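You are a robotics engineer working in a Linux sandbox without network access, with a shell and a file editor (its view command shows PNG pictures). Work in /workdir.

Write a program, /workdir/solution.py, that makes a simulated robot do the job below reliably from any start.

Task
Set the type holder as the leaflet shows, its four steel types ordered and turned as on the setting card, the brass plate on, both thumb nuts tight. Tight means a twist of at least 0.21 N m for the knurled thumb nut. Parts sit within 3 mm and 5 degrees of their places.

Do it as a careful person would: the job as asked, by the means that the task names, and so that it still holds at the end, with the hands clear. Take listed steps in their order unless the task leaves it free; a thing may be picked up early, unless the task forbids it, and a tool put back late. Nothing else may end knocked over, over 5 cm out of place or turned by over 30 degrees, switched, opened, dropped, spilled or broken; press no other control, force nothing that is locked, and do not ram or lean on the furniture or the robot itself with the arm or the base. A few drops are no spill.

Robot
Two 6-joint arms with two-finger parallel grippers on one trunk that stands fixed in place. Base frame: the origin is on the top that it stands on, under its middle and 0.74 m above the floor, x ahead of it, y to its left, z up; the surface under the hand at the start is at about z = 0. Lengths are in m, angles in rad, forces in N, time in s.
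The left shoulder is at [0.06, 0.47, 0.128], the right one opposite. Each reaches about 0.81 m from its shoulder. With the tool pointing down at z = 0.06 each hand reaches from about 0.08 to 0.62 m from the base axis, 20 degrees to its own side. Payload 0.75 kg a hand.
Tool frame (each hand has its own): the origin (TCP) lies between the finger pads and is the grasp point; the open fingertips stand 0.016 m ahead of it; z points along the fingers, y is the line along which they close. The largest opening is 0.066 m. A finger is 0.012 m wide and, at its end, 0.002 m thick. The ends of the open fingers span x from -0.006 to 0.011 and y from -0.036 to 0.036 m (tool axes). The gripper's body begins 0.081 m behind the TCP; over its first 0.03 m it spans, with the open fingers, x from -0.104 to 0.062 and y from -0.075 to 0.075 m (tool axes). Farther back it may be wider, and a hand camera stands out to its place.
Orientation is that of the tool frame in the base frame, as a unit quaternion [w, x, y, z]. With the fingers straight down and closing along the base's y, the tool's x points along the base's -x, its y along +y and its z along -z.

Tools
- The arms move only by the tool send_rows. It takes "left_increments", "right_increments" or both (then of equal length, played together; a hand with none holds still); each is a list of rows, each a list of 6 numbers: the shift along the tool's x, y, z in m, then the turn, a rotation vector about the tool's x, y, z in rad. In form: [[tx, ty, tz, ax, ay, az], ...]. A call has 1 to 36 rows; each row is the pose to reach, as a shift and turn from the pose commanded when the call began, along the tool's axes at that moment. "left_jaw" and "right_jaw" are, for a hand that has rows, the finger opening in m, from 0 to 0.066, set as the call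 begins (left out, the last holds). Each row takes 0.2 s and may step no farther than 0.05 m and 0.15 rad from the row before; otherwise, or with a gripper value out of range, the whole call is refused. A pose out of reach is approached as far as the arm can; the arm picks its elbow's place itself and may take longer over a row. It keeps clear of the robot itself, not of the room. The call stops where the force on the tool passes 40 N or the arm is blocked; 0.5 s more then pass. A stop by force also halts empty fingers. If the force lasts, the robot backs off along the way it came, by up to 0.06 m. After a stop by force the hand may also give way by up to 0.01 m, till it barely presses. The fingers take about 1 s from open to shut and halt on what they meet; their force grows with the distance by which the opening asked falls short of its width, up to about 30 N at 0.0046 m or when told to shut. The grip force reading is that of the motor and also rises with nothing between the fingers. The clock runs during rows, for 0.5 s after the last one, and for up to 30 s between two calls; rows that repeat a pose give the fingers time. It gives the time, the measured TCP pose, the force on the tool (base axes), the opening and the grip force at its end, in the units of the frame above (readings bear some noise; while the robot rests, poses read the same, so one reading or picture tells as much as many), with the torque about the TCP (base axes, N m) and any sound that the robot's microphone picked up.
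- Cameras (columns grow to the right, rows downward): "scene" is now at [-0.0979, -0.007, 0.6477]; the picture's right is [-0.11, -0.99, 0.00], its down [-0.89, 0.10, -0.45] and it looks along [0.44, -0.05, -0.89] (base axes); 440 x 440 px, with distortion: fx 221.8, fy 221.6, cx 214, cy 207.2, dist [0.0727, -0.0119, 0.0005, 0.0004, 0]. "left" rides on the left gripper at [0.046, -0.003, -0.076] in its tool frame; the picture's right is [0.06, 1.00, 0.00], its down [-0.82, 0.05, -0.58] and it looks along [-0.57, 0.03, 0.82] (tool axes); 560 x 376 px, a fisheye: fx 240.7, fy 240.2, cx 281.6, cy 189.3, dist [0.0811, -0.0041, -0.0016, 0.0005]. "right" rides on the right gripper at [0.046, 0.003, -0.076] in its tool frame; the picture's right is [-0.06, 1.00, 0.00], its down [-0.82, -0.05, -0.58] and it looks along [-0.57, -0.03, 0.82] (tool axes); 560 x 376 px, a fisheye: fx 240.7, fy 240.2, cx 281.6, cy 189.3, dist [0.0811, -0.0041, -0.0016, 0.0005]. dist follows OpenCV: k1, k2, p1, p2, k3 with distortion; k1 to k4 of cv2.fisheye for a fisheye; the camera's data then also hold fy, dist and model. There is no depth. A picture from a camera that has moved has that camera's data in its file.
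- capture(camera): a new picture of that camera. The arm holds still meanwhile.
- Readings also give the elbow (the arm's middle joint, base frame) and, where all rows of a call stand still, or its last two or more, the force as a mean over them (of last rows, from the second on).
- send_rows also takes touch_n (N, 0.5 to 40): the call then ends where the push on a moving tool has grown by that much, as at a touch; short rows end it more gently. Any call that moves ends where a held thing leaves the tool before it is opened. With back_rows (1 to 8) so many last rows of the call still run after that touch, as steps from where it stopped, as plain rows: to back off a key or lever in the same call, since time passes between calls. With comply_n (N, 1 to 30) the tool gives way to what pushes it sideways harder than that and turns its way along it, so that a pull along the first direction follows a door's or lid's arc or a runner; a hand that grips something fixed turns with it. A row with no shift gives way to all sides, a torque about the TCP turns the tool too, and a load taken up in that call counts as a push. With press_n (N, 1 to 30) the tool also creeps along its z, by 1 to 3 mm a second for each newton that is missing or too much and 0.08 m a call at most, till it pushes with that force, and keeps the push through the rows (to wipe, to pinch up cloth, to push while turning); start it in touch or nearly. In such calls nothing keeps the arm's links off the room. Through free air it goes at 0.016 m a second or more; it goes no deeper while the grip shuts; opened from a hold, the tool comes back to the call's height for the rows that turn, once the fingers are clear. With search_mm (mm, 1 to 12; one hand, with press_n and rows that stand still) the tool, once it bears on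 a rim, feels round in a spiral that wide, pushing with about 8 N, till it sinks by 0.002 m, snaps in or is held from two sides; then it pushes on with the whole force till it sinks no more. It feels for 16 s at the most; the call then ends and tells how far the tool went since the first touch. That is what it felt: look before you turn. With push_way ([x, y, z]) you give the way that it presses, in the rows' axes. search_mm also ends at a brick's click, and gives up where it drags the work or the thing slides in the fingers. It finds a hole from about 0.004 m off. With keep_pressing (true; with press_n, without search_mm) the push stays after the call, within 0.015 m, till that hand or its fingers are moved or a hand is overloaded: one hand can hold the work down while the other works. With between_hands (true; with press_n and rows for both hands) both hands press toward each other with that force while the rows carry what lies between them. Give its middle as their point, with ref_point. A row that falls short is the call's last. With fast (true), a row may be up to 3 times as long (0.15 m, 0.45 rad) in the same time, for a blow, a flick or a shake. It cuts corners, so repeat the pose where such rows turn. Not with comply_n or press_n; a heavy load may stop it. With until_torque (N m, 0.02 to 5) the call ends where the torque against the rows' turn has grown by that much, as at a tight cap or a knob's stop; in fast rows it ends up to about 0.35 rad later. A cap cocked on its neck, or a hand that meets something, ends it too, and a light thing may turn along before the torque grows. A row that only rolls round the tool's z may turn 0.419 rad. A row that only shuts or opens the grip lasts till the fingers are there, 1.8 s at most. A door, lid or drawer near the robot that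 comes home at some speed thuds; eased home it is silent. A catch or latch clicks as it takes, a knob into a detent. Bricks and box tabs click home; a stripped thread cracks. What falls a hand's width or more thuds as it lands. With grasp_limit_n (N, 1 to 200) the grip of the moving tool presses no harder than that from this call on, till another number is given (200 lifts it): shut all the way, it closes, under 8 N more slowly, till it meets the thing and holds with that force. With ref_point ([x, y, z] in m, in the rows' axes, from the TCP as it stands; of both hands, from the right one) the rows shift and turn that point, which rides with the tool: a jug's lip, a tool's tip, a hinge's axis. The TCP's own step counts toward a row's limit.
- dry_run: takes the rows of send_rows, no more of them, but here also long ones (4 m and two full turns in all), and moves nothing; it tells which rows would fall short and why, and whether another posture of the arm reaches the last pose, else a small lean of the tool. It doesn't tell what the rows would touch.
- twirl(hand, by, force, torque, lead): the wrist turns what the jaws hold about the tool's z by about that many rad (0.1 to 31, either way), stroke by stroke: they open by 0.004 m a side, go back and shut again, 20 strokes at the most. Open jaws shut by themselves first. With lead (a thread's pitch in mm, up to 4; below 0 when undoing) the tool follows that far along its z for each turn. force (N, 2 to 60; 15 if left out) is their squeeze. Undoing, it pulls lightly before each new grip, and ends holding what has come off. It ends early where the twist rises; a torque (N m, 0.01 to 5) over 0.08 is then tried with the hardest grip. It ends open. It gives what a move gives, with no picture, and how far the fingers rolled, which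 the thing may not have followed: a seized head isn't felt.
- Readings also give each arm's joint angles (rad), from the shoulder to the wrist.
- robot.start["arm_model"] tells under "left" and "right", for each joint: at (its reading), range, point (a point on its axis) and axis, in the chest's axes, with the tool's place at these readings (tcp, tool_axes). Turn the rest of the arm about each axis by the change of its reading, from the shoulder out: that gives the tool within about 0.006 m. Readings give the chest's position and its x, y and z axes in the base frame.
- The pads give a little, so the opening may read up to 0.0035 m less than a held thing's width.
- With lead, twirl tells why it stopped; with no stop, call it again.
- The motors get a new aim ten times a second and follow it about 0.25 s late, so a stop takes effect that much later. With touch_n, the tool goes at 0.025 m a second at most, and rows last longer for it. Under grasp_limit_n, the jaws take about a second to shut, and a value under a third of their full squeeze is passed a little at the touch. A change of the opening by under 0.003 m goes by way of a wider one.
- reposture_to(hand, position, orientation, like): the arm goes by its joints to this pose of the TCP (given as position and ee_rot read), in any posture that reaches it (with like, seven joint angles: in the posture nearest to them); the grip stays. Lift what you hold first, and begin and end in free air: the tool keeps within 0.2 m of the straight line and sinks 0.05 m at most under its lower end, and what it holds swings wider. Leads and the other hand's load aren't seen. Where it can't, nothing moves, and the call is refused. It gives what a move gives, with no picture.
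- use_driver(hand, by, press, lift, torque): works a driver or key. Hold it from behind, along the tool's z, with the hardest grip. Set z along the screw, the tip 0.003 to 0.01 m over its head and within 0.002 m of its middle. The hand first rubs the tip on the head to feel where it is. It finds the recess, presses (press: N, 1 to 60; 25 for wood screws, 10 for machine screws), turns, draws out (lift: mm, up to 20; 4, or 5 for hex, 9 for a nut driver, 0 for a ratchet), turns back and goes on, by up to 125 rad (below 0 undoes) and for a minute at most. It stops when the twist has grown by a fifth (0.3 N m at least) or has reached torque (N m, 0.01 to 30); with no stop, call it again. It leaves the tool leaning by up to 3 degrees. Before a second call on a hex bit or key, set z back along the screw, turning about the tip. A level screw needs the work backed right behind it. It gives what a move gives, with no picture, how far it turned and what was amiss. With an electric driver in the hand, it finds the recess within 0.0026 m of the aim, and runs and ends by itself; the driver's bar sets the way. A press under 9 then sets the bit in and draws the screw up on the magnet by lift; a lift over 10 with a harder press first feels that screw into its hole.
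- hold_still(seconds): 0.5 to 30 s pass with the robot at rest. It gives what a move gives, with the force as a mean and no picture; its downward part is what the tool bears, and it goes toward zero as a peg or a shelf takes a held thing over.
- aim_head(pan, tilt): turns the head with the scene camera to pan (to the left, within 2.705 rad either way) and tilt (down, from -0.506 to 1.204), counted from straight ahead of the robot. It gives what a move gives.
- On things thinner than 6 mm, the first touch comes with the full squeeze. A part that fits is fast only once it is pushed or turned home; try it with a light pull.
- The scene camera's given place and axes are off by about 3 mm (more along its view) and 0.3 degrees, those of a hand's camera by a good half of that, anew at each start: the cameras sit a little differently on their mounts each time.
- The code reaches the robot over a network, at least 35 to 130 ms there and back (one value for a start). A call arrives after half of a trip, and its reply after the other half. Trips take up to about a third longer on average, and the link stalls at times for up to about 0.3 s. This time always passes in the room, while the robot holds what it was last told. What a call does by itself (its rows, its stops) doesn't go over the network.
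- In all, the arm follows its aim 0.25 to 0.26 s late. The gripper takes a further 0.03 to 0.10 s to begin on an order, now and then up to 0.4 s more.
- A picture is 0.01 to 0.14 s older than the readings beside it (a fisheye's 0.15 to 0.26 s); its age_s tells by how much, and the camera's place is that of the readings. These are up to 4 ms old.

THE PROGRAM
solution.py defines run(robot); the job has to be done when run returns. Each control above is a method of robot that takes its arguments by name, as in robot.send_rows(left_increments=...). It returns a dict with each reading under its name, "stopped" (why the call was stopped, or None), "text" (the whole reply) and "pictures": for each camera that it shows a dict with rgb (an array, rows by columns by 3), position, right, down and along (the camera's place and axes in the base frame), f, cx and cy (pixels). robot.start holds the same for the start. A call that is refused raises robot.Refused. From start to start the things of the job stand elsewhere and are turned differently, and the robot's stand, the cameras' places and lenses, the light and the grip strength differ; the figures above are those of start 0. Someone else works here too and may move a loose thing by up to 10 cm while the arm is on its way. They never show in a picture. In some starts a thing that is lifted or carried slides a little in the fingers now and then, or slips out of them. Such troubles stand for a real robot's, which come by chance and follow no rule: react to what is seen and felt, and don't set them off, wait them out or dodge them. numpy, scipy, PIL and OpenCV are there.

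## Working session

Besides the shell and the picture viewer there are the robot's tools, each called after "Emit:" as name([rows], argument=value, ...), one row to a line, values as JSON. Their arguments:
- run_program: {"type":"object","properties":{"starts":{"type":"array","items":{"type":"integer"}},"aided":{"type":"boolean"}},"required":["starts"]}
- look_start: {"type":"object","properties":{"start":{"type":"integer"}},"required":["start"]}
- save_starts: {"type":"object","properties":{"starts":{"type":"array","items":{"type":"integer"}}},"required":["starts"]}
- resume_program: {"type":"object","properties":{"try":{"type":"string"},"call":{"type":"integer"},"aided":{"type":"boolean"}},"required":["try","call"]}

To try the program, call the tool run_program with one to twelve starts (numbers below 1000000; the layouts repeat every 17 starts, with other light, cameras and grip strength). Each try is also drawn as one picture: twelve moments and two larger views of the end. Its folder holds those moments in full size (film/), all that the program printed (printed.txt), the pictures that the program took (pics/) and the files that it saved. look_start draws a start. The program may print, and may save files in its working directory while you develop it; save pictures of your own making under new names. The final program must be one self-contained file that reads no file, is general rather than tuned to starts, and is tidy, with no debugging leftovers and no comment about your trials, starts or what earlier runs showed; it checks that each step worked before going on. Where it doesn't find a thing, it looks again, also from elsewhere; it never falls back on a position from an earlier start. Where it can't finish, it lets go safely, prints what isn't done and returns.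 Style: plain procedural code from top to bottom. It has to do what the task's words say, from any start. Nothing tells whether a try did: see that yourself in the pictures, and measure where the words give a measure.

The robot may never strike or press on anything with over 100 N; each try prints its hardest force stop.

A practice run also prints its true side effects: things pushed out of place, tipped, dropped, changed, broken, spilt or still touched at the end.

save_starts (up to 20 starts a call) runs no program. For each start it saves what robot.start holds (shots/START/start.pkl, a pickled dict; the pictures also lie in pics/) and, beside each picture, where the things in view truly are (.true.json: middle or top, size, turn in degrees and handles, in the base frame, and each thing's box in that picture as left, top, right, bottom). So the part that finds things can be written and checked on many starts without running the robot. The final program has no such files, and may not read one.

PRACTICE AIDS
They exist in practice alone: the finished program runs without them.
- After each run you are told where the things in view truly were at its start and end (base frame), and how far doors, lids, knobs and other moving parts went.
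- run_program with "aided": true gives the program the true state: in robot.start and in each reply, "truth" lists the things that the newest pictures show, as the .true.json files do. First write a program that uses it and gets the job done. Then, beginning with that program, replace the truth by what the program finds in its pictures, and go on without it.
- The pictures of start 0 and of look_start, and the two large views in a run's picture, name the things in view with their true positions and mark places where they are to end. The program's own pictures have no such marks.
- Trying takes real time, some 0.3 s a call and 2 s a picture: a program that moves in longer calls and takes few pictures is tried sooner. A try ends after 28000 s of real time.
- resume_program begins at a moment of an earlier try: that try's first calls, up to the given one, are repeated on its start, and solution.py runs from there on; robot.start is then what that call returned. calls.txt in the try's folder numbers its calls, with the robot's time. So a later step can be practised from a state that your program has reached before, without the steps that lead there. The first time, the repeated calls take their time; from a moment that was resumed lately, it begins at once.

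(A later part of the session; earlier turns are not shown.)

```bash
cd /workdir; wc -l src/*; cat src/00_head* src/10_arms*
```

```text
   83 src/00_head.py
  167 src/10_arms.py
   75 src/20_shapes.py
   96 src/25_parts.py
  159 src/30_vision.py
  143 src/40_looking.py
  199 src/50_room.py
  157 src/60_finding.py
  282 src/70_handling.py
  265 src/80_job.py
 1626 total
"""Sets the type holder: four steel types, the brass plate and two thumb nuts."""
from functools import lru_cache
from itertools import chain, islice

import cv2
import numpy as np
from scipy.spatial.transform import Rotation

HANDS = ("left", "right")
DOWN = np.diag([-1.0, 1.0, -1.0])
UP = np.array([0.0, 0.0, 1.0])
state = {}


class Trouble(Exception):
    """A step did not work; the message says which."""


# ---------------------------------------------------------------- poses

def turn(vector):
    return cv2.Rodrigues(np.array(vector, float))[0]


def turn_of(matrix):
    return Rotation.from_matrix(matrix).as_rotvec()


def frame(position=(0, 0, 0), axes=None):
    pose = np.eye(4)
    pose[:3, 3] = position
    if axes is not None:
        pose[:3, :3] = axes
    return pose


def upright(x, y, z, yaw):
    return frame((x, y, z), turn((0, 0, yaw)))


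def inverse(pose):
    return frame(-pose[:3, :3].T @ pose[:3, 3], pose[:3, :3].T)


def apply(pose, points):
    return np.asarray(points, float) @ pose[:3, :3].T + pose[:3, 3]


def shifted(pose, shift):
    return frame(pose[:3, 3] + shift, pose[:3, :3])


def nudged(pose, step):
    """The pose after a shift and turn along its own axes."""
    return pose @ frame(step[:3], turn(step[3:]))


def step_between(start, end):
    relative = inverse(start) @ end
    return np.r_[relative[:3, 3], turn_of(relative[:3, :3])]


def yaw_of(pose):
    return np.arctan2(pose[1, 0] - pose[0, 1], pose[0, 0] + pose[1, 1])


def levelled(pose, z):
    return upright(pose[0, 3], pose[1, 3], z, yaw_of(pose))


def distance(one, other):
    return np.linalg.norm(one[:3, 3] - other[:3, 3])


def wrap(angle):
    return (angle + np.pi) % (2 * np.pi) - np.pi


def unit(vectors):
    vectors = np.asarray(vectors, float)
    return vectors / np.maximum(np.linalg.norm(vectors, axis=-1, keepdims=True), 1e-12)


# ---------------------------------------------------------------- arms

JOINTS = [0, 1, 3, 4, 5, 6]
DEAD_BAND = np.array([0.0047, 0.0115, 0.0075, 0.003, 0.0015, 0.0055])
SMALLEST_STEP = np.array([0.0012, 0.002, 0.003, 0.003, 0.003, 0.003])


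def set_up_arm(hand):
    """Notes the arm's joints. Their true angles differ from the readings by offsets that the pictures will tell."""
    start = state["robot"].start
    model, chest = start["arm_model"][hand], np.array(start["chest position"])
    axes = Rotation.from_matrix(np.array(model["tool_axes"]).T).as_matrix()
    state[hand] = dict(
        at=np.array(model["at"])[JOINTS], range=np.array(model["range"])[JOINTS],
        point=np.array(model["point"])[JOINTS] + chest, axis=unit(np.array(model["axis"])[JOINTS]),
        tool=frame(np.array(model["tcp"]) + chest, axes), lead=np.zeros(6),
        offset=np.zeros(6), doubt=np.diag([0.01, 0.02, 0.03, 0.04, 0.05, 0.05]) ** 2, held=None)


def forward(hand, angles):
    """Tool pose and Jacobian at these joint angles."""
    arm = state[hand]
    pose, axes, points = np.eye(4), [], []
    for axis, point, angle in zip(arm["axis"], arm["point"], angles - arm["at"]):
        axes.append(pose[:3, :3] @ axis)
        points.append(apply(pose, point))
        matrix = turn(axis * angle)
        pose = pose @ frame(point - matrix @ point, matrix)
    pose = pose @ arm["tool"]
    return pose, np.c_[np.cross(axes, pose[:3, 3] - points), axes].T


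def solve(hand, goal, angles=None):
    """Joint angles that give the pose, or None where there are none."""
    arm = state[hand]
    fresh = angles is None
    if fresh:
        wrist = goal[:3, 3] - 0.2 * goal[:3, 2] - arm["point"][0]
        waist = np.arctan2(wrist[1], wrist[0]) * np.sign(arm["axis"][0][2])
        angles = np.array([waist, 0.2, 1.4, 0.0, 1.5, 0.0])
        roll = turn_of(forward(hand, angles)[0][:3, :3].T @ goal[:3, :3])[2]
        angles[5] = roll * np.sign(arm["axis"][5] @ arm["tool"][:3, 2])
    for _ in range(25):
        pose, jacobian = forward(hand, angles)
        error = np.r_[goal[:3, 3] - pose[:3, 3], turn_of(goal[:3, :3] @ pose[:3, :3].T)]
        if np.abs(error).max() < 1e-5:
            return np.r_[angles[:5], wrap(angles[5])] if fresh else angles
        step = np.linalg.solve(jacobian.T @ jacobian + 1e-6 * np.eye(6), jacobian.T @ error)
        angles = angles + step * min(1.0, 0.5 / np.abs(step).max())
    return None


def elbow_at(hand, angles):
    arm = state[hand]
    point = arm["point"][2]
    for i in (1, 0):
        point = arm["point"][i] + turn(arm["axis"][i] * (angles[i] - arm["at"][i])) @ (point - arm["point"][i])
    return point


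def reading(hand, name):
    return state["reply"][hand + "_" + name]


def read_pose(hand):
    w, x, y, z = reading(hand, "ee_rot")
    return frame(reading(hand, "position"), Rotation.from_quat([x, y, z, w]).as_matrix())


def read_angles(hand, pose=None):
    """The joint readings, refined by the reading of the tool's pose."""
    angles = np.array(reading(hand, "joint angles"))[JOINTS]
    refined = solve(hand, read_pose(hand) if pose is None else pose, angles)
    return angles if refined is None or np.abs(refined - angles).max() > 0.05 else refined


def roll_in(hand, angles):
    """The wrist's angle in a posture, counted clockwise as seen from above."""
    arm = state[hand]
    return angles[5] * np.sign(arm["axis"][5] @ arm["tool"][:3, 2])


def tool_pose(hand):
    """Where the tool truly is."""
    return forward(hand, read_angles(hand) + state[hand]["offset"])[0]


def path_between(hand, start, end, fractions):
    """Poses on a straight line between two postures; the wrist rolls the way that stays within its range."""
    first, last = forward(hand, start)[0][:3, 3], forward(hand, end)[0][:3, 3]
    shoulder = state[hand]["point"][0]
    poses = []
    for s in fractions:
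        pose = forward(hand, start + s * (end - start))[0]
        position = first + s * (last - first)
        a, b = position - shoulder, pose[:3, 3] - shoulder
        swing = wrap(np.arctan2(a[1], a[0]) - np.arctan2(b[1], b[0]))
        poses.append(frame(position, turn((0, 0, swing)) @ pose[:3, :3]))
    return poses


def rows_to(command, poses):
    """The rows that lead from the commanded pose through these poses; their turns run on past half a circle."""
    rows = [np.zeros(6)]
    for pose in poses:
        row = step_between(command, pose)
        other = row[3:] - 2 * np.pi * unit(row[3:])
        if np.linalg.norm(other - rows[-1][3:]) < np.linalg.norm(row[3:] - rows[-1][3:]):
            row[3:] = other
        rows.append(row)
    return [row.tolist() for row in rows[1:]]


def send(hand, rows, jaw=None, **options):
    """Plays rows with one hand. Gives why they were stopped, or None."""
    options[hand + "_increments"] = np.array(rows, float).tolist()
    if jaw is not None:
        options[hand + "_jaw"] = float(jaw)
    try:
        state["reply"] = state["robot"].send_rows(**options)
    except state["robot"].Refused as refusal:
        raise Trouble("a move was refused (%s)" % refusal)
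    return state["reply"]["stopped"]


def move(hand, goal, stride=0.04, rest=0, **options):
    """Moves the tool straight to a pose; each joint's command leads by its dead band. Gives why it stopped, or None."""
    arm = state[hand]
    now, end = read_angles(hand), solve(hand, goal)
    if end is None:
        raise Trouble("a pose is out of the %s arm's reach" % hand)
    end = end - arm["offset"]
    lead = np.where(np.abs(end - now) > SMALLEST_STEP, np.sign(end - now) * DEAD_BAND, arm["lead"])
    fractions = np.linspace(0, 1, 13)
    poses = path_between(hand, now + lead, end + lead, fractions)
    steps = np.array([step_between(a, b) for a, b in zip(poses, poses[1:])])
    cost = np.maximum(np.linalg.norm(steps[:, :3], axis=1) / stride, np.linalg.norm(steps[:, 3:], axis=1) / 0.11) + 1e-9
    marks = np.linspace(0, cost.sum(), int(cost.sum()) + 2)
    poses = path_between(hand, now + lead, end + lead, np.interp(marks, np.r_[0, np.cumsum(cost)], fractions))
    poses = poses[int(cost.sum() < 0.5):] + poses[-1:] * rest
    command, stopped = forward(hand, now + arm["lead"])[0], None
    while poses and not stopped:
        part, poses = poses[:26], poses[26:]
        stopped = send(hand, rows_to(command, part), **options)
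        command = part[-1]
    after = read_angles(hand)
    slack, at_rim = np.clip(end + lead - after, -2 * DEAD_BAND, 2 * DEAD_BAND), np.sign(after - now) * DEAD_BAND
    share = np.interp(np.abs(after - now), [0.002, 0.004, 0.03], [0, 0.5, 1])
    arm["lead"] = slack + share * (at_rim - slack)
    return stopped


def settle(hand, goal, tolerance=0.0012, tries=3):
    """Brings the tool to a pose, correcting until the readings agree. Gives the distance that is left."""
    for attempt in range(tries + 1):
        error = step_between(goal, tool_pose(hand))
        left = max(np.linalg.norm(error[:3]), 0.05 * np.linalg.norm(error[3:]))
        if left < tolerance or attempt == tries:
            return left
        move(hand, goal, rest=1)


def set_jaw(hand, opening, **options):
    send(hand, np.zeros((2, 6)), opening, **options)
    return reading(hand, "grip_width")
```

```bash
cd /workdir; cat src/20_shapes* src/25_parts* src/30_vision*
```

```text
# ---------------------------------------------------------------- shapes
# A shape is a table of edge points and a list of solid boxes (x0, x1, y0, y1, z0, z1). A row of the table holds
# the place, the edge's direction, two normals that must both face the eye, whether the edge's left side is the
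# brighter (1), the darker (-1) or either (0), the colour channel and a weight.

GREY, BRASS, RED = 0, 1, 2


def edge(start, end, faces, side=0, channel=GREY, weight=1.0, spacing=0.003):
    start, way = np.array(start, float), np.subtract(end, start)
    count = max(1, int(round(np.linalg.norm(way) / spacing))) * (weight > 0)
    places = start + ((np.arange(count) + 0.5) / max(count, 1))[:, None] * way
    return np.c_[places, np.tile(np.r_[unit(way), faces[0], faces[1], side, channel, weight], (count, 1))]


def mark(corners, **options):
    """The rim of a flat patch, its corners given anticlockwise as seen from its front."""
    corners = np.array(corners, float)
    normal = unit(np.cross(corners[1] - corners[0], corners[2] - corners[1]))
    return np.vstack([edge(a, b, (normal, normal), **options) for a, b in zip(corners, np.roll(corners, -1, 0))])


def oblong(x0, x1, y0, y1, z):
    return np.array([(x0, y0, z), (x1, y0, z), (x1, y1, z), (x0, y1, z)], float)


def square(x, y, z, half):
    return oblong(x - half, x + half, y - half, y + half, z)


def circle(x, y, z, radius, count):
    angles = 2 * np.pi * np.arange(count) / count
    radius = radius / np.cos(np.pi / count)
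    return np.c_[x + radius * np.cos(angles), y + radius * np.sin(angles), np.full(count, z)]


def prism(foot, top, inner=0.5, **options):
    """The edges of an upright prism: as its outline, and where two of its faces are seen to meet."""
    head = np.c_[foot[:, :2], np.full(len(foot), top)]
    normals = unit(np.cross(np.roll(foot, -1, 0) - foot, UP))
    rows = []
    for i in range(len(foot)):
        j = (i + 1) % len(foot)
        for a, b, left, right, weight in ((head[i], head[j], UP, normals[i], inner), (foot[j], foot[i], -UP, normals[i], inner),
                                          (foot[j], head[j], normals[i], normals[j], inner * (len(foot) == 4))):
            rows += [edge(a, b, (left, -right), **options), edge(b, a, (right, -left), **options),
                     edge(a, b, (left, right), **dict(options, side=0, channel=GREY, weight=weight))]
    return np.vstack(rows)


def block(box, **options):
    return prism(oblong(*box[:5]), box[5], **options)


def corners_of(boxes):
    return np.array([(x, y, z) for box in boxes for x in box[0:2] for y in box[2:4] for z in box[4:6]])


def shape(edges, boxes):
    return dict(edges=np.vstack(edges), boxes=np.array(boxes, float).reshape(-1, 6))


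def moved(form, pose):
    """The same shape, given in other axes."""
    edges = form["edges"].copy()
    edges[:, :12] = (edges[:, :12].reshape(-1, 3) @ pose[:3, :3].T).reshape(-1, 12)
    edges[:, :3] += pose[:3, 3]
    corners = apply(pose, corners_of(form["boxes"])).reshape(-1, 8, 3)
    return shape([edges], np.stack([corners.min(1), corners.max(1)], 2))


def joined(*forms):
    return shape([form["edges"] for form in forms], np.vstack([form["boxes"] for form in forms]))


# ---------------------------------------------------------------- the parts
# Each part's origin is under its middle. Turned by zero it stands as in the finished job.

SIGNS = ("K", "4", "3", "7")  # in the leaflet's order, which runs from right to left on the setting card
PITCH = 0.026
POCKETS = dict(zip(SIGNS, (np.arange(4) - 1.5) * PITCH))
STUDS = (-0.086, 0.086)
BLOCK_TOP, POCKET_FLOOR, PAD_TOP, THREAD_START, STUD_TOP = 0.04, 0.024, 0.05, 0.062, 0.0695
SHANK, HEAD, SIGN_TOP = (-0.009, 0.009, -0.009, 0.009, 0, 0.026), (-0.0063, 0.0063, -0.0063, 0.0063, 0.026, 0.04), 0.0425
PLATE_BOX, NUT_RADIUS, NUT_HEIGHT = (-0.016, 0.016, -0.1, 0.1, 0, 0.006), 0.014, 0.015
STROKES = {  # the raised signs, as lines from (x, y) to (x, y) in mm
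    "K": [(-5.5, -3.4, 5.5, -3.4), (5.1, 3.9, -1.0, -3.4), (0.8, -0.9, -5.3, 3.8)],
    "4": [(-5.6, 1.8, 5.8, 1.8), (5.3, 1.8, -1.5, -4.2), (-1.5, 4.5, -1.5, -4.5)],
    "3": [(-5.4, 3.3, 5.4, 3.3), (4.5, 4.2, 4.5, -4.1), (0.0, 3.3, 0.0, -2.3), (-4.4, 4.2, -4.4, -4.1)],
    "7": [(4.5, 4.4, 4.5, -4.1), (4.8, 3.6, -5.4, -1.3)]}
FINGER = np.array([(0.0184, 0.0252, -0.0358), (0.0085, 0.0, 0.0168), (-0.0017, 0.0, 0.0167), (-0.0275, 0.0072, -0.054)])
KNUCKLE = np.array([(-0.034, 0.008, -0.07), (0.0, 0.03, -0.08), (0.0211, 0.0239, -0.0714), (0.0259, 0.024, -0.0612),
                    (0.0296, 0.0237, -0.0562), (0.031, 0.0187, -0.0531), (0.030, 0.012, -0.051), (0.019, 0.021, -0.0275)])


def holder_shape():
    base, body = (-0.0419, 0.0419, -0.125, 0.125, 0, 0.01), (-0.0223, 0.0223, -0.1002, 0.1002, 0.01, BLOCK_TOP)
    pads = [(-0.016, 0.016, y - 0.014, y + 0.014, BLOCK_TOP, PAD_TOP) for y in STUDS]
    studs = [(-0.002, 0.002, y - 0.002, y + 0.002, PAD_TOP, STUD_TOP) for y in STUDS]
    edges = [block(base, side=-1, inner=0, spacing=0.005), block(body, weight=0.5, spacing=0.005)]
    edges += [block(pad, weight=0.4, inner=0.4, spacing=0.005) for pad in pads]
    edges += [mark(square(0, y, BLOCK_TOP, 0.0097), weight=0.6) for y in POCKETS.values()]
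    edges += [prism(circle(0, y, PAD_TOP, 0.0026, 10), STUD_TOP, weight=0.4, inner=0.2, spacing=0.004) for y in STUDS]
    for x in (-0.0332, 0.0332):
        for y in (-0.1166, 0.1166):
            edges += [mark(circle(x, y, 0.0119, 0.0045, 8), side=1), mark(circle(x, y, 0.0119, 0.0017, 6), side=-1)]
    edges.append(mark(oblong(-0.0385, -0.0245, 0.0602, 0.096, 0.01), side=1, channel=RED, spacing=0.004))
    return shape(edges, [base, body] + pads + studs)


def stroke_corners(stroke):
    start, end = np.reshape(stroke, (2, 2)) / 1000
    aside = unit(end - start)[::-1] * (-0.001, 0.001)
    return np.c_[[start - aside, end - aside, end + aside, start + aside], np.full(4, SIGN_TOP)]


def type_shape(sign=None):
    edges = [block(SHANK, spacing=0.002), block(HEAD, side=-1, spacing=0.002)]
    strokes = [stroke_corners(stroke) for stroke in STROKES.get(sign, [])]
    for corners in strokes:
        rim = mark(corners, side=1, weight=0.5, spacing=0.0015)
        covered = [any(cv2.pointPolygonTest(np.float32(1000 * other[:, :2]), tuple(1000 * point[:2]), True) > -0.6
                       for other in strokes if other is not corners) for point in rim]
        edges.append(rim[~np.array(covered)])
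    return shape(edges, [SHANK, HEAD, (-0.0055, 0.0055, -0.0045, 0.0045, HEAD[5], SIGN_TOP)])


def plate_shape():
    edges = [block(PLATE_BOX, side=1, channel=BRASS, spacing=0.004)]
    edges += [mark(square(0, y, PLATE_BOX[5], 0.0073), side=-1, weight=0.6) for y in POCKETS.values()]
    edges += [mark(circle(0, y, PLATE_BOX[5], 0.0035, 10), weight=0.6) for y in STUDS]
    return shape(edges, [PLATE_BOX])


def nut_shape():
    edges = [prism(circle(0, 0, 0.0033, 0.01375, 24), 0.0145, inner=0, weight=0.5), mark(circle(0, 0, NUT_HEIGHT, 0.0133, 36)),
             mark(circle(0, 0, NUT_HEIGHT, 0.00415, 16), weight=1.5)]
    return shape(edges, [(-x, x, -y, y, 0.0033, NUT_HEIGHT) for x, y in ((0.0122, 0.0047), (0.0093, 0.0093), (0.0047, 0.0122))])


def tray_shape():
    body = (-0.047, 0.047, -0.052, 0.052, 0, 0.015)
    edges = [block(body, side=1, inner=0, spacing=0.006)]
    edges += [mark(square(x, y, body[5], 0.011), side=-1, spacing=0.006) for x in (-0.0273, 0.0273) for y in (-0.0293, 0.0293)]
    return shape(edges, [body, (-0.012, 0.012, -0.075, 0.075, 0, 0.007)])


def sheet_shape(half, depth, height):
    """A sheet that leans back, its origin in the middle of its foot."""
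    return shape([mark([(0, half, 0), (0, -half, 0), (depth, -half, height), (depth, half, height)], side=1, spacing=0.02)], [])


def finger_shape(opening):
    edges = []
    for side in (1, -1):
        corners = (FINGER + (0, opening / 2, 0)) * (1, side, 1)
        corners[0] += 0.35 * (corners[1] - corners[0])
        corners[3] += 0.2 * (corners[2] - corners[3])
        corners = corners[::side]
        edges += [edge(a, b, (-UP, -UP), side=-1, spacing=0.002)[1:-1] for a, b in zip(corners, corners[1:])]
    return shape(edges, [])


FALLEN = frame((-0.02, 0, SHANK[1]), turn((0, np.pi / 2, 0)))  # a type that lies with its head along x
SHEETS = dict(leaflet=(0.212, 0.15, 0.265), card=(0.151, 0.098, 0.179))
SHAPES = dict(holder=holder_shape(), tray=tray_shape(), plate=plate_shape(), nut=nut_shape(), type=type_shape(),
              fallen=moved(type_shape(), FALLEN))
SHAPES.update({sign: type_shape(sign) for sign in SIGNS})
SHAPES.update({name: sheet_shape(*size) for name, size in SHEETS.items()})


# ---------------------------------------------------------------- pictures

def camera_of(picture):
    axes = np.c_[picture["right"], picture["down"], picture["along"]]
    return frame(picture["position"], Rotation.from_matrix(axes).as_matrix())


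def project(view, points, pose=np.eye(4)):
    """The pixels at which points are seen; they are given in the axes of the pose."""
    x, y, z = np.moveaxis(apply(inverse(view["camera"]) @ pose, points), -1, 0)
    k = view["dist"]
    if view["model"] == "fisheye":
        radius = np.hypot(x, y) + 1e-12
        angle = np.minimum(np.arctan2(radius, z), 1.6)
        a = angle * angle
        scale = angle * (1 + a * (k[0] + a * (k[1] + a * (k[2] + a * k[3])))) / radius
        u, v = x * scale, y * scale
    else:
        x, y = x / np.maximum(z, 0.01), y / np.maximum(z, 0.01)
        a = np.minimum(x * x + y * y, 2.5)
        scale = 1 + a * (k[0] + a * (k[1] + a * k[4]))
        u = x * scale + 2 * k[2] * x * y + k[3] * (a + 2 * x * x)
        v = y * scale + k[2] * (a + 2 * y * y) + 2 * k[3] * x * y
    return np.stack([view["f"] * u + view["cx"], view["fy"] * v + view["cy"]], -1)


def view_of(picture, camera):
    """A picture made ready for edge work: the slopes of its brightness, yellowness and redness."""
    rgb = picture["rgb"].astype(np.float32)
    grey = rgb.mean(2)
    mask = np.zeros(grey.shape, np.uint8)
    cv2.circle(mask, (int(picture["cx"]), int(picture["cy"])), int(picture["f"] * (1.13 if picture["model"] == "fisheye" else 2)), 1, -1)
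    mask[:2] = mask[-2:] = mask[:, :2] = mask[:, -2:] = 0
    lit = rgb[::4, ::4][grey[::4, ::4] > 0.7 * grey.mean()]
    red, green, blue = cv2.split(rgb * (np.median(lit) / np.median(lit, axis=0)).astype(np.float32))
    layers = cv2.GaussianBlur(np.dstack([grey, (red + 2 * green) / 3 - blue, red - (green + blue) / 2]), (0, 0), 0.6)
    level = cv2.GaussianBlur(grey, (0, 0), 2.5) + 0.25 * float(np.median(lit))
    slope = [cv2.Scharr(layers, cv2.CV_32F, 1 - k, k) / 32 for k in (0, 1)]
    return dict(picture, camera=camera, mask=mask, grey=grey, slope=slope, level=level, maps={})


def blanked(view, solids, margin=2):
    """The view without what lies in or behind these solids, each given by its corners."""
    mask = view["mask"].copy()
    for corners in solids:
        between = corners[:, None, None] + np.linspace(0, 1, 5)[:, None] * (corners[None, :, None] - corners[:, None, None])
        hull = cv2.convexHull(np.round(project(view, between.reshape(-1, 3))).astype(np.int32))
        cv2.fillPoly(mask, [hull], 0)
        cv2.polylines(mask, [hull], True, 0, 2 * margin)
    return dict(view, mask=mask)


def sample(image, pixels):
    flat = np.asarray(pixels, np.float32).reshape(len(pixels), -1, 2)
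    values = cv2.remap(image, flat, None, cv2.INTER_LINEAR, borderMode=cv2.BORDER_REPLICATE)
    return values.reshape(pixels.shape[:-1] + image.shape[2:])


def nearest(view, pixels):
    height, width = view["mask"].shape
    return np.clip(pixels[..., 1] + 0.5, 0, height - 1).astype(int), np.clip(pixels[..., 0] + 0.5, 0, width - 1).astype(int)


def outline(view, form, pose):
    """The shape's edge points that face the camera and that it doesn't hide itself, with their pixels and normals."""
    eye = apply(inverse(pose), view["camera"][:3, 3])
    edges = form["edges"]
    sight = eye - edges[:, :3]
    facing = ((sight * edges[:, 6:9]).sum(1) > 0) & ((sight * edges[:, 9:12]).sum(1) > 0)
    edges, sight = edges[facing], sight[facing, None] + 1e-9
    a = (form["boxes"][:, 0::2] + 2e-4 - edges[:, None, :3]) / sight
    b = (form["boxes"][:, 1::2] - 2e-4 - edges[:, None, :3]) / sight
    enter, leave = np.minimum(a, b).max(2), np.maximum(a, b).min(2)
    edges = edges[~((leave > np.maximum(enter, 0.002)) & (enter < 1)).any(1)]
    pixels = project(view, edges[:, :3], pose)
    along = unit(project(view, edges[:, :3] + 1e-4 * edges[:, 3:6], pose) - pixels)
    return edges, pixels, along[:, ::-1] * (1, -1)


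def strength(contrast):
    contrast = np.maximum(contrast, 0)
    return contrast ** 2 / (contrast ** 2 + 0.025 ** 2)


def match(view, edges, pixels, normals, reach):
    """For each edge point the offset along its normal to the likeliest edge in the picture, and that edge's strength."""
    offsets = np.arange(-reach - 0.5, reach + 0.51, 0.5)
    spots = pixels[:, None] + offsets[:, None] * normals[:, None]
    tangents = normals[:, None, ::-1] * (1, -1)
    rows, channel = np.arange(len(edges)), edges[:, 13].astype(int)
    slope = sum(sample(view["slope"][k], spots + t * tangents)[rows, :, channel] * normals[:, k:k + 1]
                for k in (0, 1) for t in (-1, 0, 1)) / 3
    slope = np.where(edges[:, 12:13] == 0, np.abs(slope), slope * edges[:, 12:13])
    power = strength(slope / sample(view["level"], spots)) * view["mask"][nearest(view, spots)]
    peak = (slope[:, 1:-1] >= slope[:, :-2]) & (slope[:, 1:-1] > slope[:, 2:])
    merit = peak * power[:, 1:-1] * np.maximum(slope[:, 1:-1], 0) ** 0.3 * np.exp(-(offsets[1:-1] / (0.7 * reach)) ** 2)
    best = merit.argmax(1) + 1
    a, b, c = slope[rows, best - 1], slope[rows, best], slope[rows, best + 1]
    fine = np.clip(0.25 * (a - c) / np.minimum(a - 2 * b + c, -1e-6), -0.25, 0.25)
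    return offsets[best] + fine, power[rows, best] * (merit.max(1) > 0)


def fit(view, form, pose, expected, doubt, reaches=(4, 3, 2, 2)):
    """Moves the shape until its edges lie on the picture's, held to the expected pose by the covariance `doubt`.
    Gives the pose, the share of its edges that was found, and how firmly they fix the pose."""
    prior = np.linalg.inv(doubt)
    score, firmness = 0.0, np.zeros((6, 6))
    for reach in reaches:
        edges, pixels, normals = outline(view, form, pose)
        seen = view["mask"][nearest(view, pixels)] > 0
        if seen.sum() < 10:
            return pose, 0.0, np.zeros((6, 6))
        unseen = edges[~seen, 14].sum()
        edges, pixels, normals = edges[seen], pixels[seen], normals[seen]
        offsets, power = match(view, edges, pixels, normals, reach)
        places = edges[:, :3]
        push = np.array([((project(view, places + 1e-5 * axis, pose) - pixels) * normals).sum(1) for axis in np.eye(3)]).T / 1e-5
        slope = np.c_[push, np.cross(places, push)]
        pull, step = prior @ step_between(expected, pose), np.zeros(6)
        for scale in (0.6, 0.4, 0.3, 0.25):
            weight = edges[:, 14] * power / (1 + ((slope @ step - offsets) / (scale * reach)) ** 2) ** 2
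            firmness = (slope.T * weight) @ slope
            step = np.linalg.solve(firmness + prior, (slope.T * weight) @ offsets - pull)
        pose = nudged(pose, step)
        score = (edges[:, 14] * power * np.exp(-(slope @ step - offsets) ** 2)).sum() / (edges[:, 14].sum() + 0.1 * unseen)
    return pose, score, firmness


def edge_maps(view, blur):
    """Blurred edge directions as complex numbers: signed for each channel, and last of all unsigned."""
    if blur not in view["maps"]:
        slope = np.moveaxis(view["slope"][0] + 1j * view["slope"][1], 2, 0) / view["level"]
        size = np.abs(slope) + 1e-6
        signed = slope / size * strength(size / 1.5)
        maps = np.concatenate([signed, signed[:1] * slope[:1] / size[:1]]).astype(np.complex64)
        view["maps"][blur] = np.array([cv2.GaussianBlur(m.real, (0, 0), blur) + 1j * cv2.GaussianBlur(m.imag, (0, 0), blur) for m in maps])
    return view["maps"][blur]


def sweep(view, form, poses, reach, spacing, count=1):
    """Slides the shape over a level grid around each pose. Gives the poses at which its edges agree best with the picture."""
    line = np.arange(-reach, reach + 1e-9, spacing)
    shifts = np.array([(x, y, 0.0) for x in line for y in line])
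    maps = edge_maps(view, 0.8 if spacing * view["f"] / distance(poses[len(poses) // 2], view["camera"]) < 3 else 1.8)
    results = []
    for pose in poses:
        edges, _, normals = outline(view, form, pose)
        thin = 1 + len(edges) // 130
        edges, normals = edges[::thin], normals[::thin, 0] - 1j * normals[::thin, 1]
        v, u = nearest(view, project(view, apply(pose, edges[:, :3]) + shifts[:, None]))
        layer = np.where(edges[:, 12] == 0, 3, edges[:, 13]).astype(int)
        seen = view["mask"][v, u] * edges[:, 14]
        agreement = (maps[layer, v, u] * np.where(edges[:, 12] == 0, normals, edges[:, 12]) * normals).real
        scores = (agreement * seen).sum(1) / (seen.sum(1) + 0.2 * edges[:, 14].sum() + 1e-9)
        results.append((scores.max(), shifted(pose, shifts[scores.argmax()])))
    results.sort(key=lambda result: -result[0])
    return [pose for _, pose in results[:count]]
```

```bash
cd /workdir; cat src/40_looking* src/50_room*
```

```text
# ---------------------------------------------------------------- looking

FIXED = np.array([0.0003, 0.0003, 0.0003, 0.001, 0.001, 0.001])
LOOSE = np.array([0.02, 0.02, 0.0003, 0.002, 0.002, 0.3])


def set_up_camera(hand):
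    picture = state["robot"].start["pictures"][hand]
    given = inverse(read_pose(hand)) @ camera_of(picture)
    state[hand].update(given_mount=given, mount=given, mount_score=0.6, last=read_angles(hand))
    measure_mount(hand, picture)


def measure_mount(hand, picture):
    """Measures where the camera sits on the hand from the fingers in its picture, where they show better than before."""
    arm = state[hand]
    view, form = view_of(picture, arm["given_mount"]), finger_shape(reading(hand, "grip_width"))
    starts = [frame((x, y, z)) for x in (-0.003, 0, 0.003) for y in (-0.0015, 0.0015) for z in (-0.003, 0, 0.003)]
    fits = [fit(view, form, start, np.eye(4), np.diag([0.003] * 3 + [0.0001] * 3) ** 2, (6, 4, 3, 2)) for start in starts]
    fingers, score, _ = max(fits, key=lambda result: result[1])
    note("mount", hand, fingers[:3, 3] * 1e3, score)
    if score > arm["mount_score"]:
        arm.update(mount=inverse(fingers) @ arm["given_mount"], mount_score=score)


def hand_view(hand, picture):
    arm = state[hand]
    view = view_of(picture, arm["mount"])
    for side in (1, -1):
        corners = (np.vstack([FINGER[1:], KNUCKLE]) + (0, reading(hand, "grip_width") / 2, 0)) * (1, side, 1)
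        border = np.vstack([np.linspace(a, b, 12) for a, b in zip(corners, np.roll(corners, -1, 0))])
        border = np.round(project(view, border)).astype(np.int32)
        cv2.fillPoly(view["mask"], [border], 0)
        cv2.polylines(view["mask"], [border], True, 0, 6)
    angles = read_angles(hand, camera_of(picture) @ inverse(arm["given_mount"]))
    arm["doubt"] = arm["doubt"] + np.diag([0.002 + 0.008 * min(1.0, np.abs(angles - arm["last"]).max())] * 6) ** 2
    arm["last"] = angles
    return dict(view, hand=hand, angles=angles, camera=forward(hand, angles + arm["offset"])[0] @ arm["mount"])


def snap(hand):
    return hand_view(hand, state["robot"].capture(camera=hand)["pictures"][hand])


def slip_of(view, pose):
    """How a thing seems to shift and turn, along its own axes, with each joint's offset."""
    tool, jacobian = forward(view["hand"], view["angles"] + state[view["hand"]]["offset"])
    shift = jacobian[:3] + np.cross(jacobian[3:].T, pose[:3, 3] - tool[:3, 3]).T
    return -np.r_[pose[:3, :3].T @ shift, pose[:3, :3].T @ jacobian[3:]]


def sighting(view, form, starts, spread, expected=None, reaches=(4, 3, 2, 2)):
    """The best fit of a shape in a picture, from several first guesses."""
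    found = []
    for start in starts:
        prior = start if expected is None else expected
        slip, doubt = None, np.diag(spread + 3 * FIXED) ** 2
        if "hand" in view:
            slip = slip_of(view, prior)
            doubt = slip @ state[view["hand"]]["doubt"] @ slip.T + np.diag(spread) ** 2
        pose, score, firmness = fit(view, form, start, prior, doubt, reaches)
        found.append(dict(pose=pose, score=score, firmness=firmness, expected=prior, doubt=doubt, slip=slip))
    return max(found, key=lambda seen: seen["score"])


def learn(view, seen):
    """Corrects the arm's joint offsets, and the view with them, by a sighting. Gives the thing's pose."""
    arm = state[view["hand"]]
    gain = arm["doubt"] @ seen["slip"].T @ np.linalg.inv(seen["doubt"])
    left = np.linalg.inv(np.linalg.inv(seen["doubt"]) + seen["firmness"])
    arm["offset"] = arm["offset"] + gain @ step_between(seen["expected"], seen["pose"])
    arm["doubt"] = arm["doubt"] - gain @ (seen["doubt"] - left) @ gain.T
    before = view["camera"]
    view["camera"] = forward(view["hand"], view["angles"] + arm["offset"])[0] @ arm["mount"]
    return view["camera"] @ inverse(before) @ seen["pose"]


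def along_holes(poses):
    """These poses, each also with those at which a row of holes looks nearly the same."""
    return [pose @ frame((0, y, 0)) for pose in poses for y in (0, -PITCH, PITCH)]


def search_table(view, name, xs, ys, z, yaws):
    """Looks for a large thing all over a stretch of the table. Gives its pose, or None."""
    tiles = [upright(x, y, z, yaw) for x in np.arange(xs[0] + 0.07, xs[1] + 0.07, 0.14)
             for y in np.arange(ys[0] + 0.07, ys[1] + 0.07, 0.14) for yaw in yaws]
    starts = sweep(view, SHAPES[name], tiles, 0.07, 0.01, 6)
    fits = [fit(view, SHAPES[name], pose, pose, np.diag(LOOSE + FIXED * 3) ** 2, (5, 4, 3, 2, 2))
            for pose in (along_holes(starts) if name == "plate" else starts)]
    pose, score, _ = max(fits, key=lambda result: result[1])
    return upright(*pose[:2, 3], z, yaw_of(pose)) if score > 0.35 else None


def busy_spots(view, solids):
    """Places on the table where the picture shows something small that is none of the known solids, likeliest first."""
    xs, ys = np.arange(-0.12, 0.56, 0.002), np.arange(-0.6, 0.6, 0.002)
    pixels = project(view, np.dstack(np.meshgrid(xs, ys, [0.018], indexing="ij")))
    clear = blanked(view, solids, 1)["mask"][nearest(view, pixels)]
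    table = cv2.GaussianBlur(np.log(sample(view["grey"], pixels) + 40), (0, 0), 0.8)
    slope = (cv2.Scharr(table, cv2.CV_32F, 1, 0) + 1j * cv2.Scharr(table, cv2.CV_32F, 0, 1)) / 32 * clear
    size = np.abs(slope) + 1e-9
    power = np.maximum(np.sqrt(size) - 0.06, 0)
    doubled = power * (slope / size) ** 2
    total, along, across = [cv2.GaussianBlur(np.float32(layer), (0, 0), 4.5) for layer in (power, doubled.real, doubled.imag)]
    detail = total - 1.1 * np.hypot(along, across)
    peaks = np.argwhere((detail == cv2.dilate(detail, np.ones((11, 11)))) & (detail > 0.008))
    return [np.array([xs[i], ys[j], 0]) for i, j in sorted(peaks, key=lambda peak: -detail[tuple(peak)])]


def small_thing_at(view, spot, reach, kinds):
    """The sighting of whichever kind of thing fits best near a spot."""
    found = []
    for kind in kinds:
        yaws = dict(type=np.arange(5) * np.pi / 10, fallen=np.arange(16) * np.pi / 8, nut=[0])[kind]
        starts = sweep(view, SHAPES[kind], [upright(*spot, yaw) for yaw in yaws], reach, 0.002, 2)
        found.append(dict(sighting(view, SHAPES[kind], starts, LOOSE), kind=kind))
    return max(found, key=lambda seen: seen["score"])


def drawn_sign(sign, grain):
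    drawn = np.zeros((34, 34), np.float32)
    for stroke in STROKES[sign]:
        cv2.fillPoly(drawn, [np.round((stroke_corners(stroke)[:, 1::-1] / grain + 16.5) * 16).astype(np.int32)], 1.0, shift=4)
    return cv2.GaussianBlur(drawn, (0, 0), 1.3)[3:-3, 3:-3]


def read_sign(view, spot, reach, signs=SIGNS, grain=0.0004):
    """Looks for the sign of a type that stands near a spot. Gives the likeness, the sign and the type's pose."""
    half = int(reach / grain)
    line = (np.arange(2 * half + 28) - half - 13.5) * grain
    grid = np.dstack(np.meshgrid(line, line, [SIGN_TOP], indexing="ij"))
    drawings = {sign: drawn_sign(sign, grain) for sign in signs}
    readings = []
    for yaw in np.arange(9) * np.pi / 18:
        pixels = project(view, grid, upright(*spot, yaw))
        patch, clear = sample(view["grey"], pixels), view["mask"][nearest(view, pixels[13:-14, 13:-14])]
        for sign in signs:
            for quarter in range(4):
                likeness = cv2.matchTemplate(patch, np.rot90(drawings[sign], quarter).copy(), cv2.TM_CCOEFF_NORMED) * clear
                i, j = np.unravel_index(likeness.argmax(), likeness.shape)
                pose = upright(*spot, yaw) @ upright((i - half) * grain, (j - half) * grain, 0, quarter * np.pi / 2)
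                readings.append((likeness[i, j], sign, pose))
    return max(readings, key=lambda result: result[0])
# ---------------------------------------------------------------- room to move

TRAVEL_HEIGHT = 0.14
OPEN = 0.05


def robot_solids():
    """The head's post and the arms' feet, as poses with boxes."""
    solids = [(frame((0, 0, 0.06), turn((0, -0.3, 0))), [(-0.022, 0.022, -0.022, 0.022, 0, 0.45)])]
    for yaw in np.arange(4) * np.pi / 4:
        solids.append((upright(0, 0, 0, yaw), [(-0.043, 0.043, -0.018, 0.018, 0, 0.04), (-0.03, 0.03, -0.012, 0.012, 0, 0.08)]))
        solids += [(upright(*state[hand]["point"][0][:2], 0, yaw), [(-0.104, 0.104, -0.043, 0.043, 0, 0.012),
                                                                    (-0.066, 0.066, -0.027, 0.027, 0, 0.08)]) for hand in HANDS]
    return solids + [(frame(state[hand]["point"][0] * (1, 1, 0)), [(-0.22, 0, -0.07, 0.07, 0, 0.08)]) for hand in HANDS]


def sheet_solid(name, pose):
    half, depth, height = SHEETS[name]
    return pose @ frame(axes=turn((0, np.arctan2(depth, height), 0))), [(0, 0.06, -half, half, 0, np.hypot(depth, height))]


def shape_of(thing):
    return SHAPES[thing["name"]]


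def solids(*but):
    """All that is known to stand on the table."""
    return state["fixed"] + [(thing["pose"], shape_of(thing)["boxes"]) for thing in state["things"] + state["done"]
                             if not any(thing is other for other in but)]


def hulls(these):
    return [apply(pose, corners_of([box])) for pose, boxes in these for box in boxes]


@lru_cache(maxsize=16)
def gripper_points(opening):
    """Points on the fingers and on the gripper's body, in the tool's axes."""
    points = []
    for rise in np.r_[np.arange(0, 0.04, 0.004), 0.046, 0.055, 0.07]:
        front, back, thick = -0.003 - 0.37 * rise, 0.009 + 0.19 * rise, 0.002 + 0.44 * min(rise, 0.055)
        for x, y in ((front, 0), (front, 0.5 * thick), ((front + back) / 2, 0), ((front + back) / 2, 0.8 * thick), (back, 0), (back, thick)):
            points += [(x, side * (opening / 2 + y), 0.0168 - rise) for side in (1, -1)]
    rim = np.array([(-0.104, 0.03, 0), (-0.035, 0.075, 0), (0.035, 0.075, 0), (0.07, 0.03, 0)])
    rim = np.vstack([rim, rim[::-1] * (1, -1, 1)])
    rim = np.vstack([np.linspace(a, b, 4, endpoint=False) for a, b in zip(rim, np.roll(rim, -1, 0))])
    return np.vstack([points, rim - 0.079 * UP, rim * 0.5 - 0.079 * UP, rim - 0.115 * UP, rim * 0.35 - 0.2 * UP])


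def clearance(points, these):
    """How far the nearest of the points keeps from the solids."""
    least = 1.0
    for pose, boxes in these:
        boxes = np.array(boxes)
        local = apply(inverse(pose), points)[:, None]
        outside = np.maximum(boxes[:, 0::2] - local, local - boxes[:, 1::2])
        least = min(least, (np.linalg.norm(np.maximum(outside, 0), axis=2) + np.minimum(outside.max(2), 0)).min())
    return least


def at_ease(hand, angles, spare):
    """Whether the wrist stays bent its usual way and the elbow stays over the table."""
    return angles[4] > 0.2 + spare and abs(elbow_at(hand, angles)[1]) < 0.63 - spare / 10


def posture(hand, pose, spare=0.1):
    """Joint angles for a pose that lies within the arm's reach, with so much to spare; else None."""
    arm = state[hand]
    if np.linalg.norm(pose[:3, 3] - 0.205 * pose[:3, 2] - arm["point"][1]) > 0.62:
        return None
    angles = solve(hand, pose)
    if angles is None or angles[2] < 0.35 + spare or not at_ease(hand, angles, spare):
        return None
    inside = np.abs(angles - arm["offset"] - arm["range"].mean(1)) < np.ptp(arm["range"], axis=1) / 2 - 0.02 - spare / 2
    return angles if inside.all() else None


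def within_reach(hand, pose):
    """The pose, leaned outward or inward as far as the arm needs to get there; None where that doesn't help."""
    axis = unit(np.cross(pose[:3, 3] - state[hand]["point"][0], UP))
    for lean in sorted(np.arange(-8, 9) * 0.08, key=abs):
        leaned = frame(pose[:3, 3], turn(axis * lean) @ pose[:3, :3])
        if posture(hand, leaned, 0.05) is not None:
            return leaned
    return None


def raised(hand, pose, height=TRAVEL_HEIGHT):
    return within_reach(hand, shifted(pose, UP * max(0, height - pose[2, 3])))


def tool_over(x, y, z, yaw):
    return frame((x, y, z), turn((0, 0, yaw)) @ DOWN)


def bearing(hand, point):
    """The tool's yaw at which the wrist is not rolled."""
    away = np.asarray(point)[:2] - state[hand]["point"][0][:2]
    return np.arctan2(away[1], away[0])


def rolled(hand, point, roll):
    """The tool's pose at a point, pointing down, with the wrist at that angle."""
    return tool_over(*point, bearing(hand, point) - roll)


def course(hand, route):
    """Poses along a route from where the tool is, closely spaced."""
    stations = [read_angles(hand) + state[hand]["offset"]] + [solve(hand, pose) for pose in route]
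    poses = []
    for start, end in zip(stations, stations[1:]):
        poses += path_between(hand, start, end, np.linspace(0, 1, 2 + int(np.abs(end - start).max() / 0.25))[1:])
    return poses


def objection(hand, poses):
    """What speaks against the arm going through these poses; empty where nothing does."""
    poses = [poses[i] for i in np.unique(np.linspace(0, len(poses) - 1, 36).round().astype(int))]
    angles, read = read_angles(hand) + state[hand]["offset"], []
    for pose in poses:
        angles = solve(hand, pose, angles)
        if angles is None or not at_ease(hand, angles, -0.06):
            return "out of reach"
        read.append(forward(hand, angles - state[hand]["offset"])[0])
    try:
        text = state["robot"].dry_run(**{hand + "_increments": rows_to(read_pose(hand), read)})["text"]
    except state["robot"].Refused as refusal:
        return str(refusal)
    note("dry run:", len(poses), text[28:150]) if "fall short" in text else 0
    return text if "fall short" in text else ""


def routes(hand, goal):
    """Ways to a pose through the free space over the table, the plainest first."""
    here = tool_pose(hand)
    for height in (TRAVEL_HEIGHT, TRAVEL_HEIGHT + 0.06):
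        first = [] if here[2, 3] > height - 0.015 else [raised(hand, here, height)]
        last = [raised(hand, goal, height), goal] if goal[2, 3] < height - 0.001 else [goal]
        if any(pose is None for pose in first + last):
            continue
        yield first + last
        for x, y in ((0.21, 0.2), (0.17, 0.25), (0.24, 0.08), (0.27, 0.3), (0.06, 0.24)):
            place = (x, np.sign(state[hand]["point"][0][1]) * y, height)
            yield first + [rolled(hand, place, roll_in(hand, angles)) for angles in (read_angles(hand), solve(hand, last[0]))] + last


def free_route(hand, goal, jaw=None):
    """A way to a pose on which the tool, and what it holds, touch nothing; None where there is none."""
    if goal is None or posture(hand, goal, 0) is None:
        return None
    held = state[hand]["held"]
    points = gripper_points(max(jaw or 0, round(reading(hand, "grip_width"), 3)))
    if held:
        points = np.vstack([points, apply(held["in_hand"], shape_of(held)["edges"][::9, :3])])
    around = solids()
    least = np.clip(clearance(apply(shifted(tool_pose(hand), UP * max(0, TRAVEL_HEIGHT - tool_pose(hand)[2, 3])), points), around) - 0.002, 0, 0.008)
    for route in routes(hand, goal):
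        poses = course(hand, route)
        if all(clearance(apply(pose, points), around) > least for pose in poses if pose[2, 3] > TRAVEL_HEIGHT - 0.02):
            against = objection(hand, poses)
            if not against:
                return route
            if "no clear posture" in against:
                break
    return None


def follow(hand, route, jaw=None):
    for pose in route:
        last = pose is route[-1]
        stopped = move(hand, pose, rest=2 * last, jaw=jaw if last or pose is not route[0] else None)
        if stopped:
            raise Trouble("the %s arm was stopped on its way (%s)" % (hand, stopped))


def travel(hand, goal, jaw=None):
    route = free_route(hand, goal, jaw)
    if not route:
        raise Trouble("the %s arm has no free way" % hand)
    follow(hand, route, jaw)


def park(hand):
    x, y = state[hand]["point"][0][:2] + (0.16, 0)
    if np.linalg.norm(tool_pose(hand)[:3, 3] - (x, y, 0.3)) > 0.04:
        travel(hand, tool_over(x, y, 0.3, 0))


def use(hand):
    """Gets the other arm out of this one's way."""
    park(HANDS[hand == "left"])


def can_get_to(hand, pose, spare=0.006):
    """Whether the robot lets the tool come down to a pose, with a little to spare."""
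    use(hand)
    return free_route(hand, shifted(pose, -spare * UP)) is not None
```

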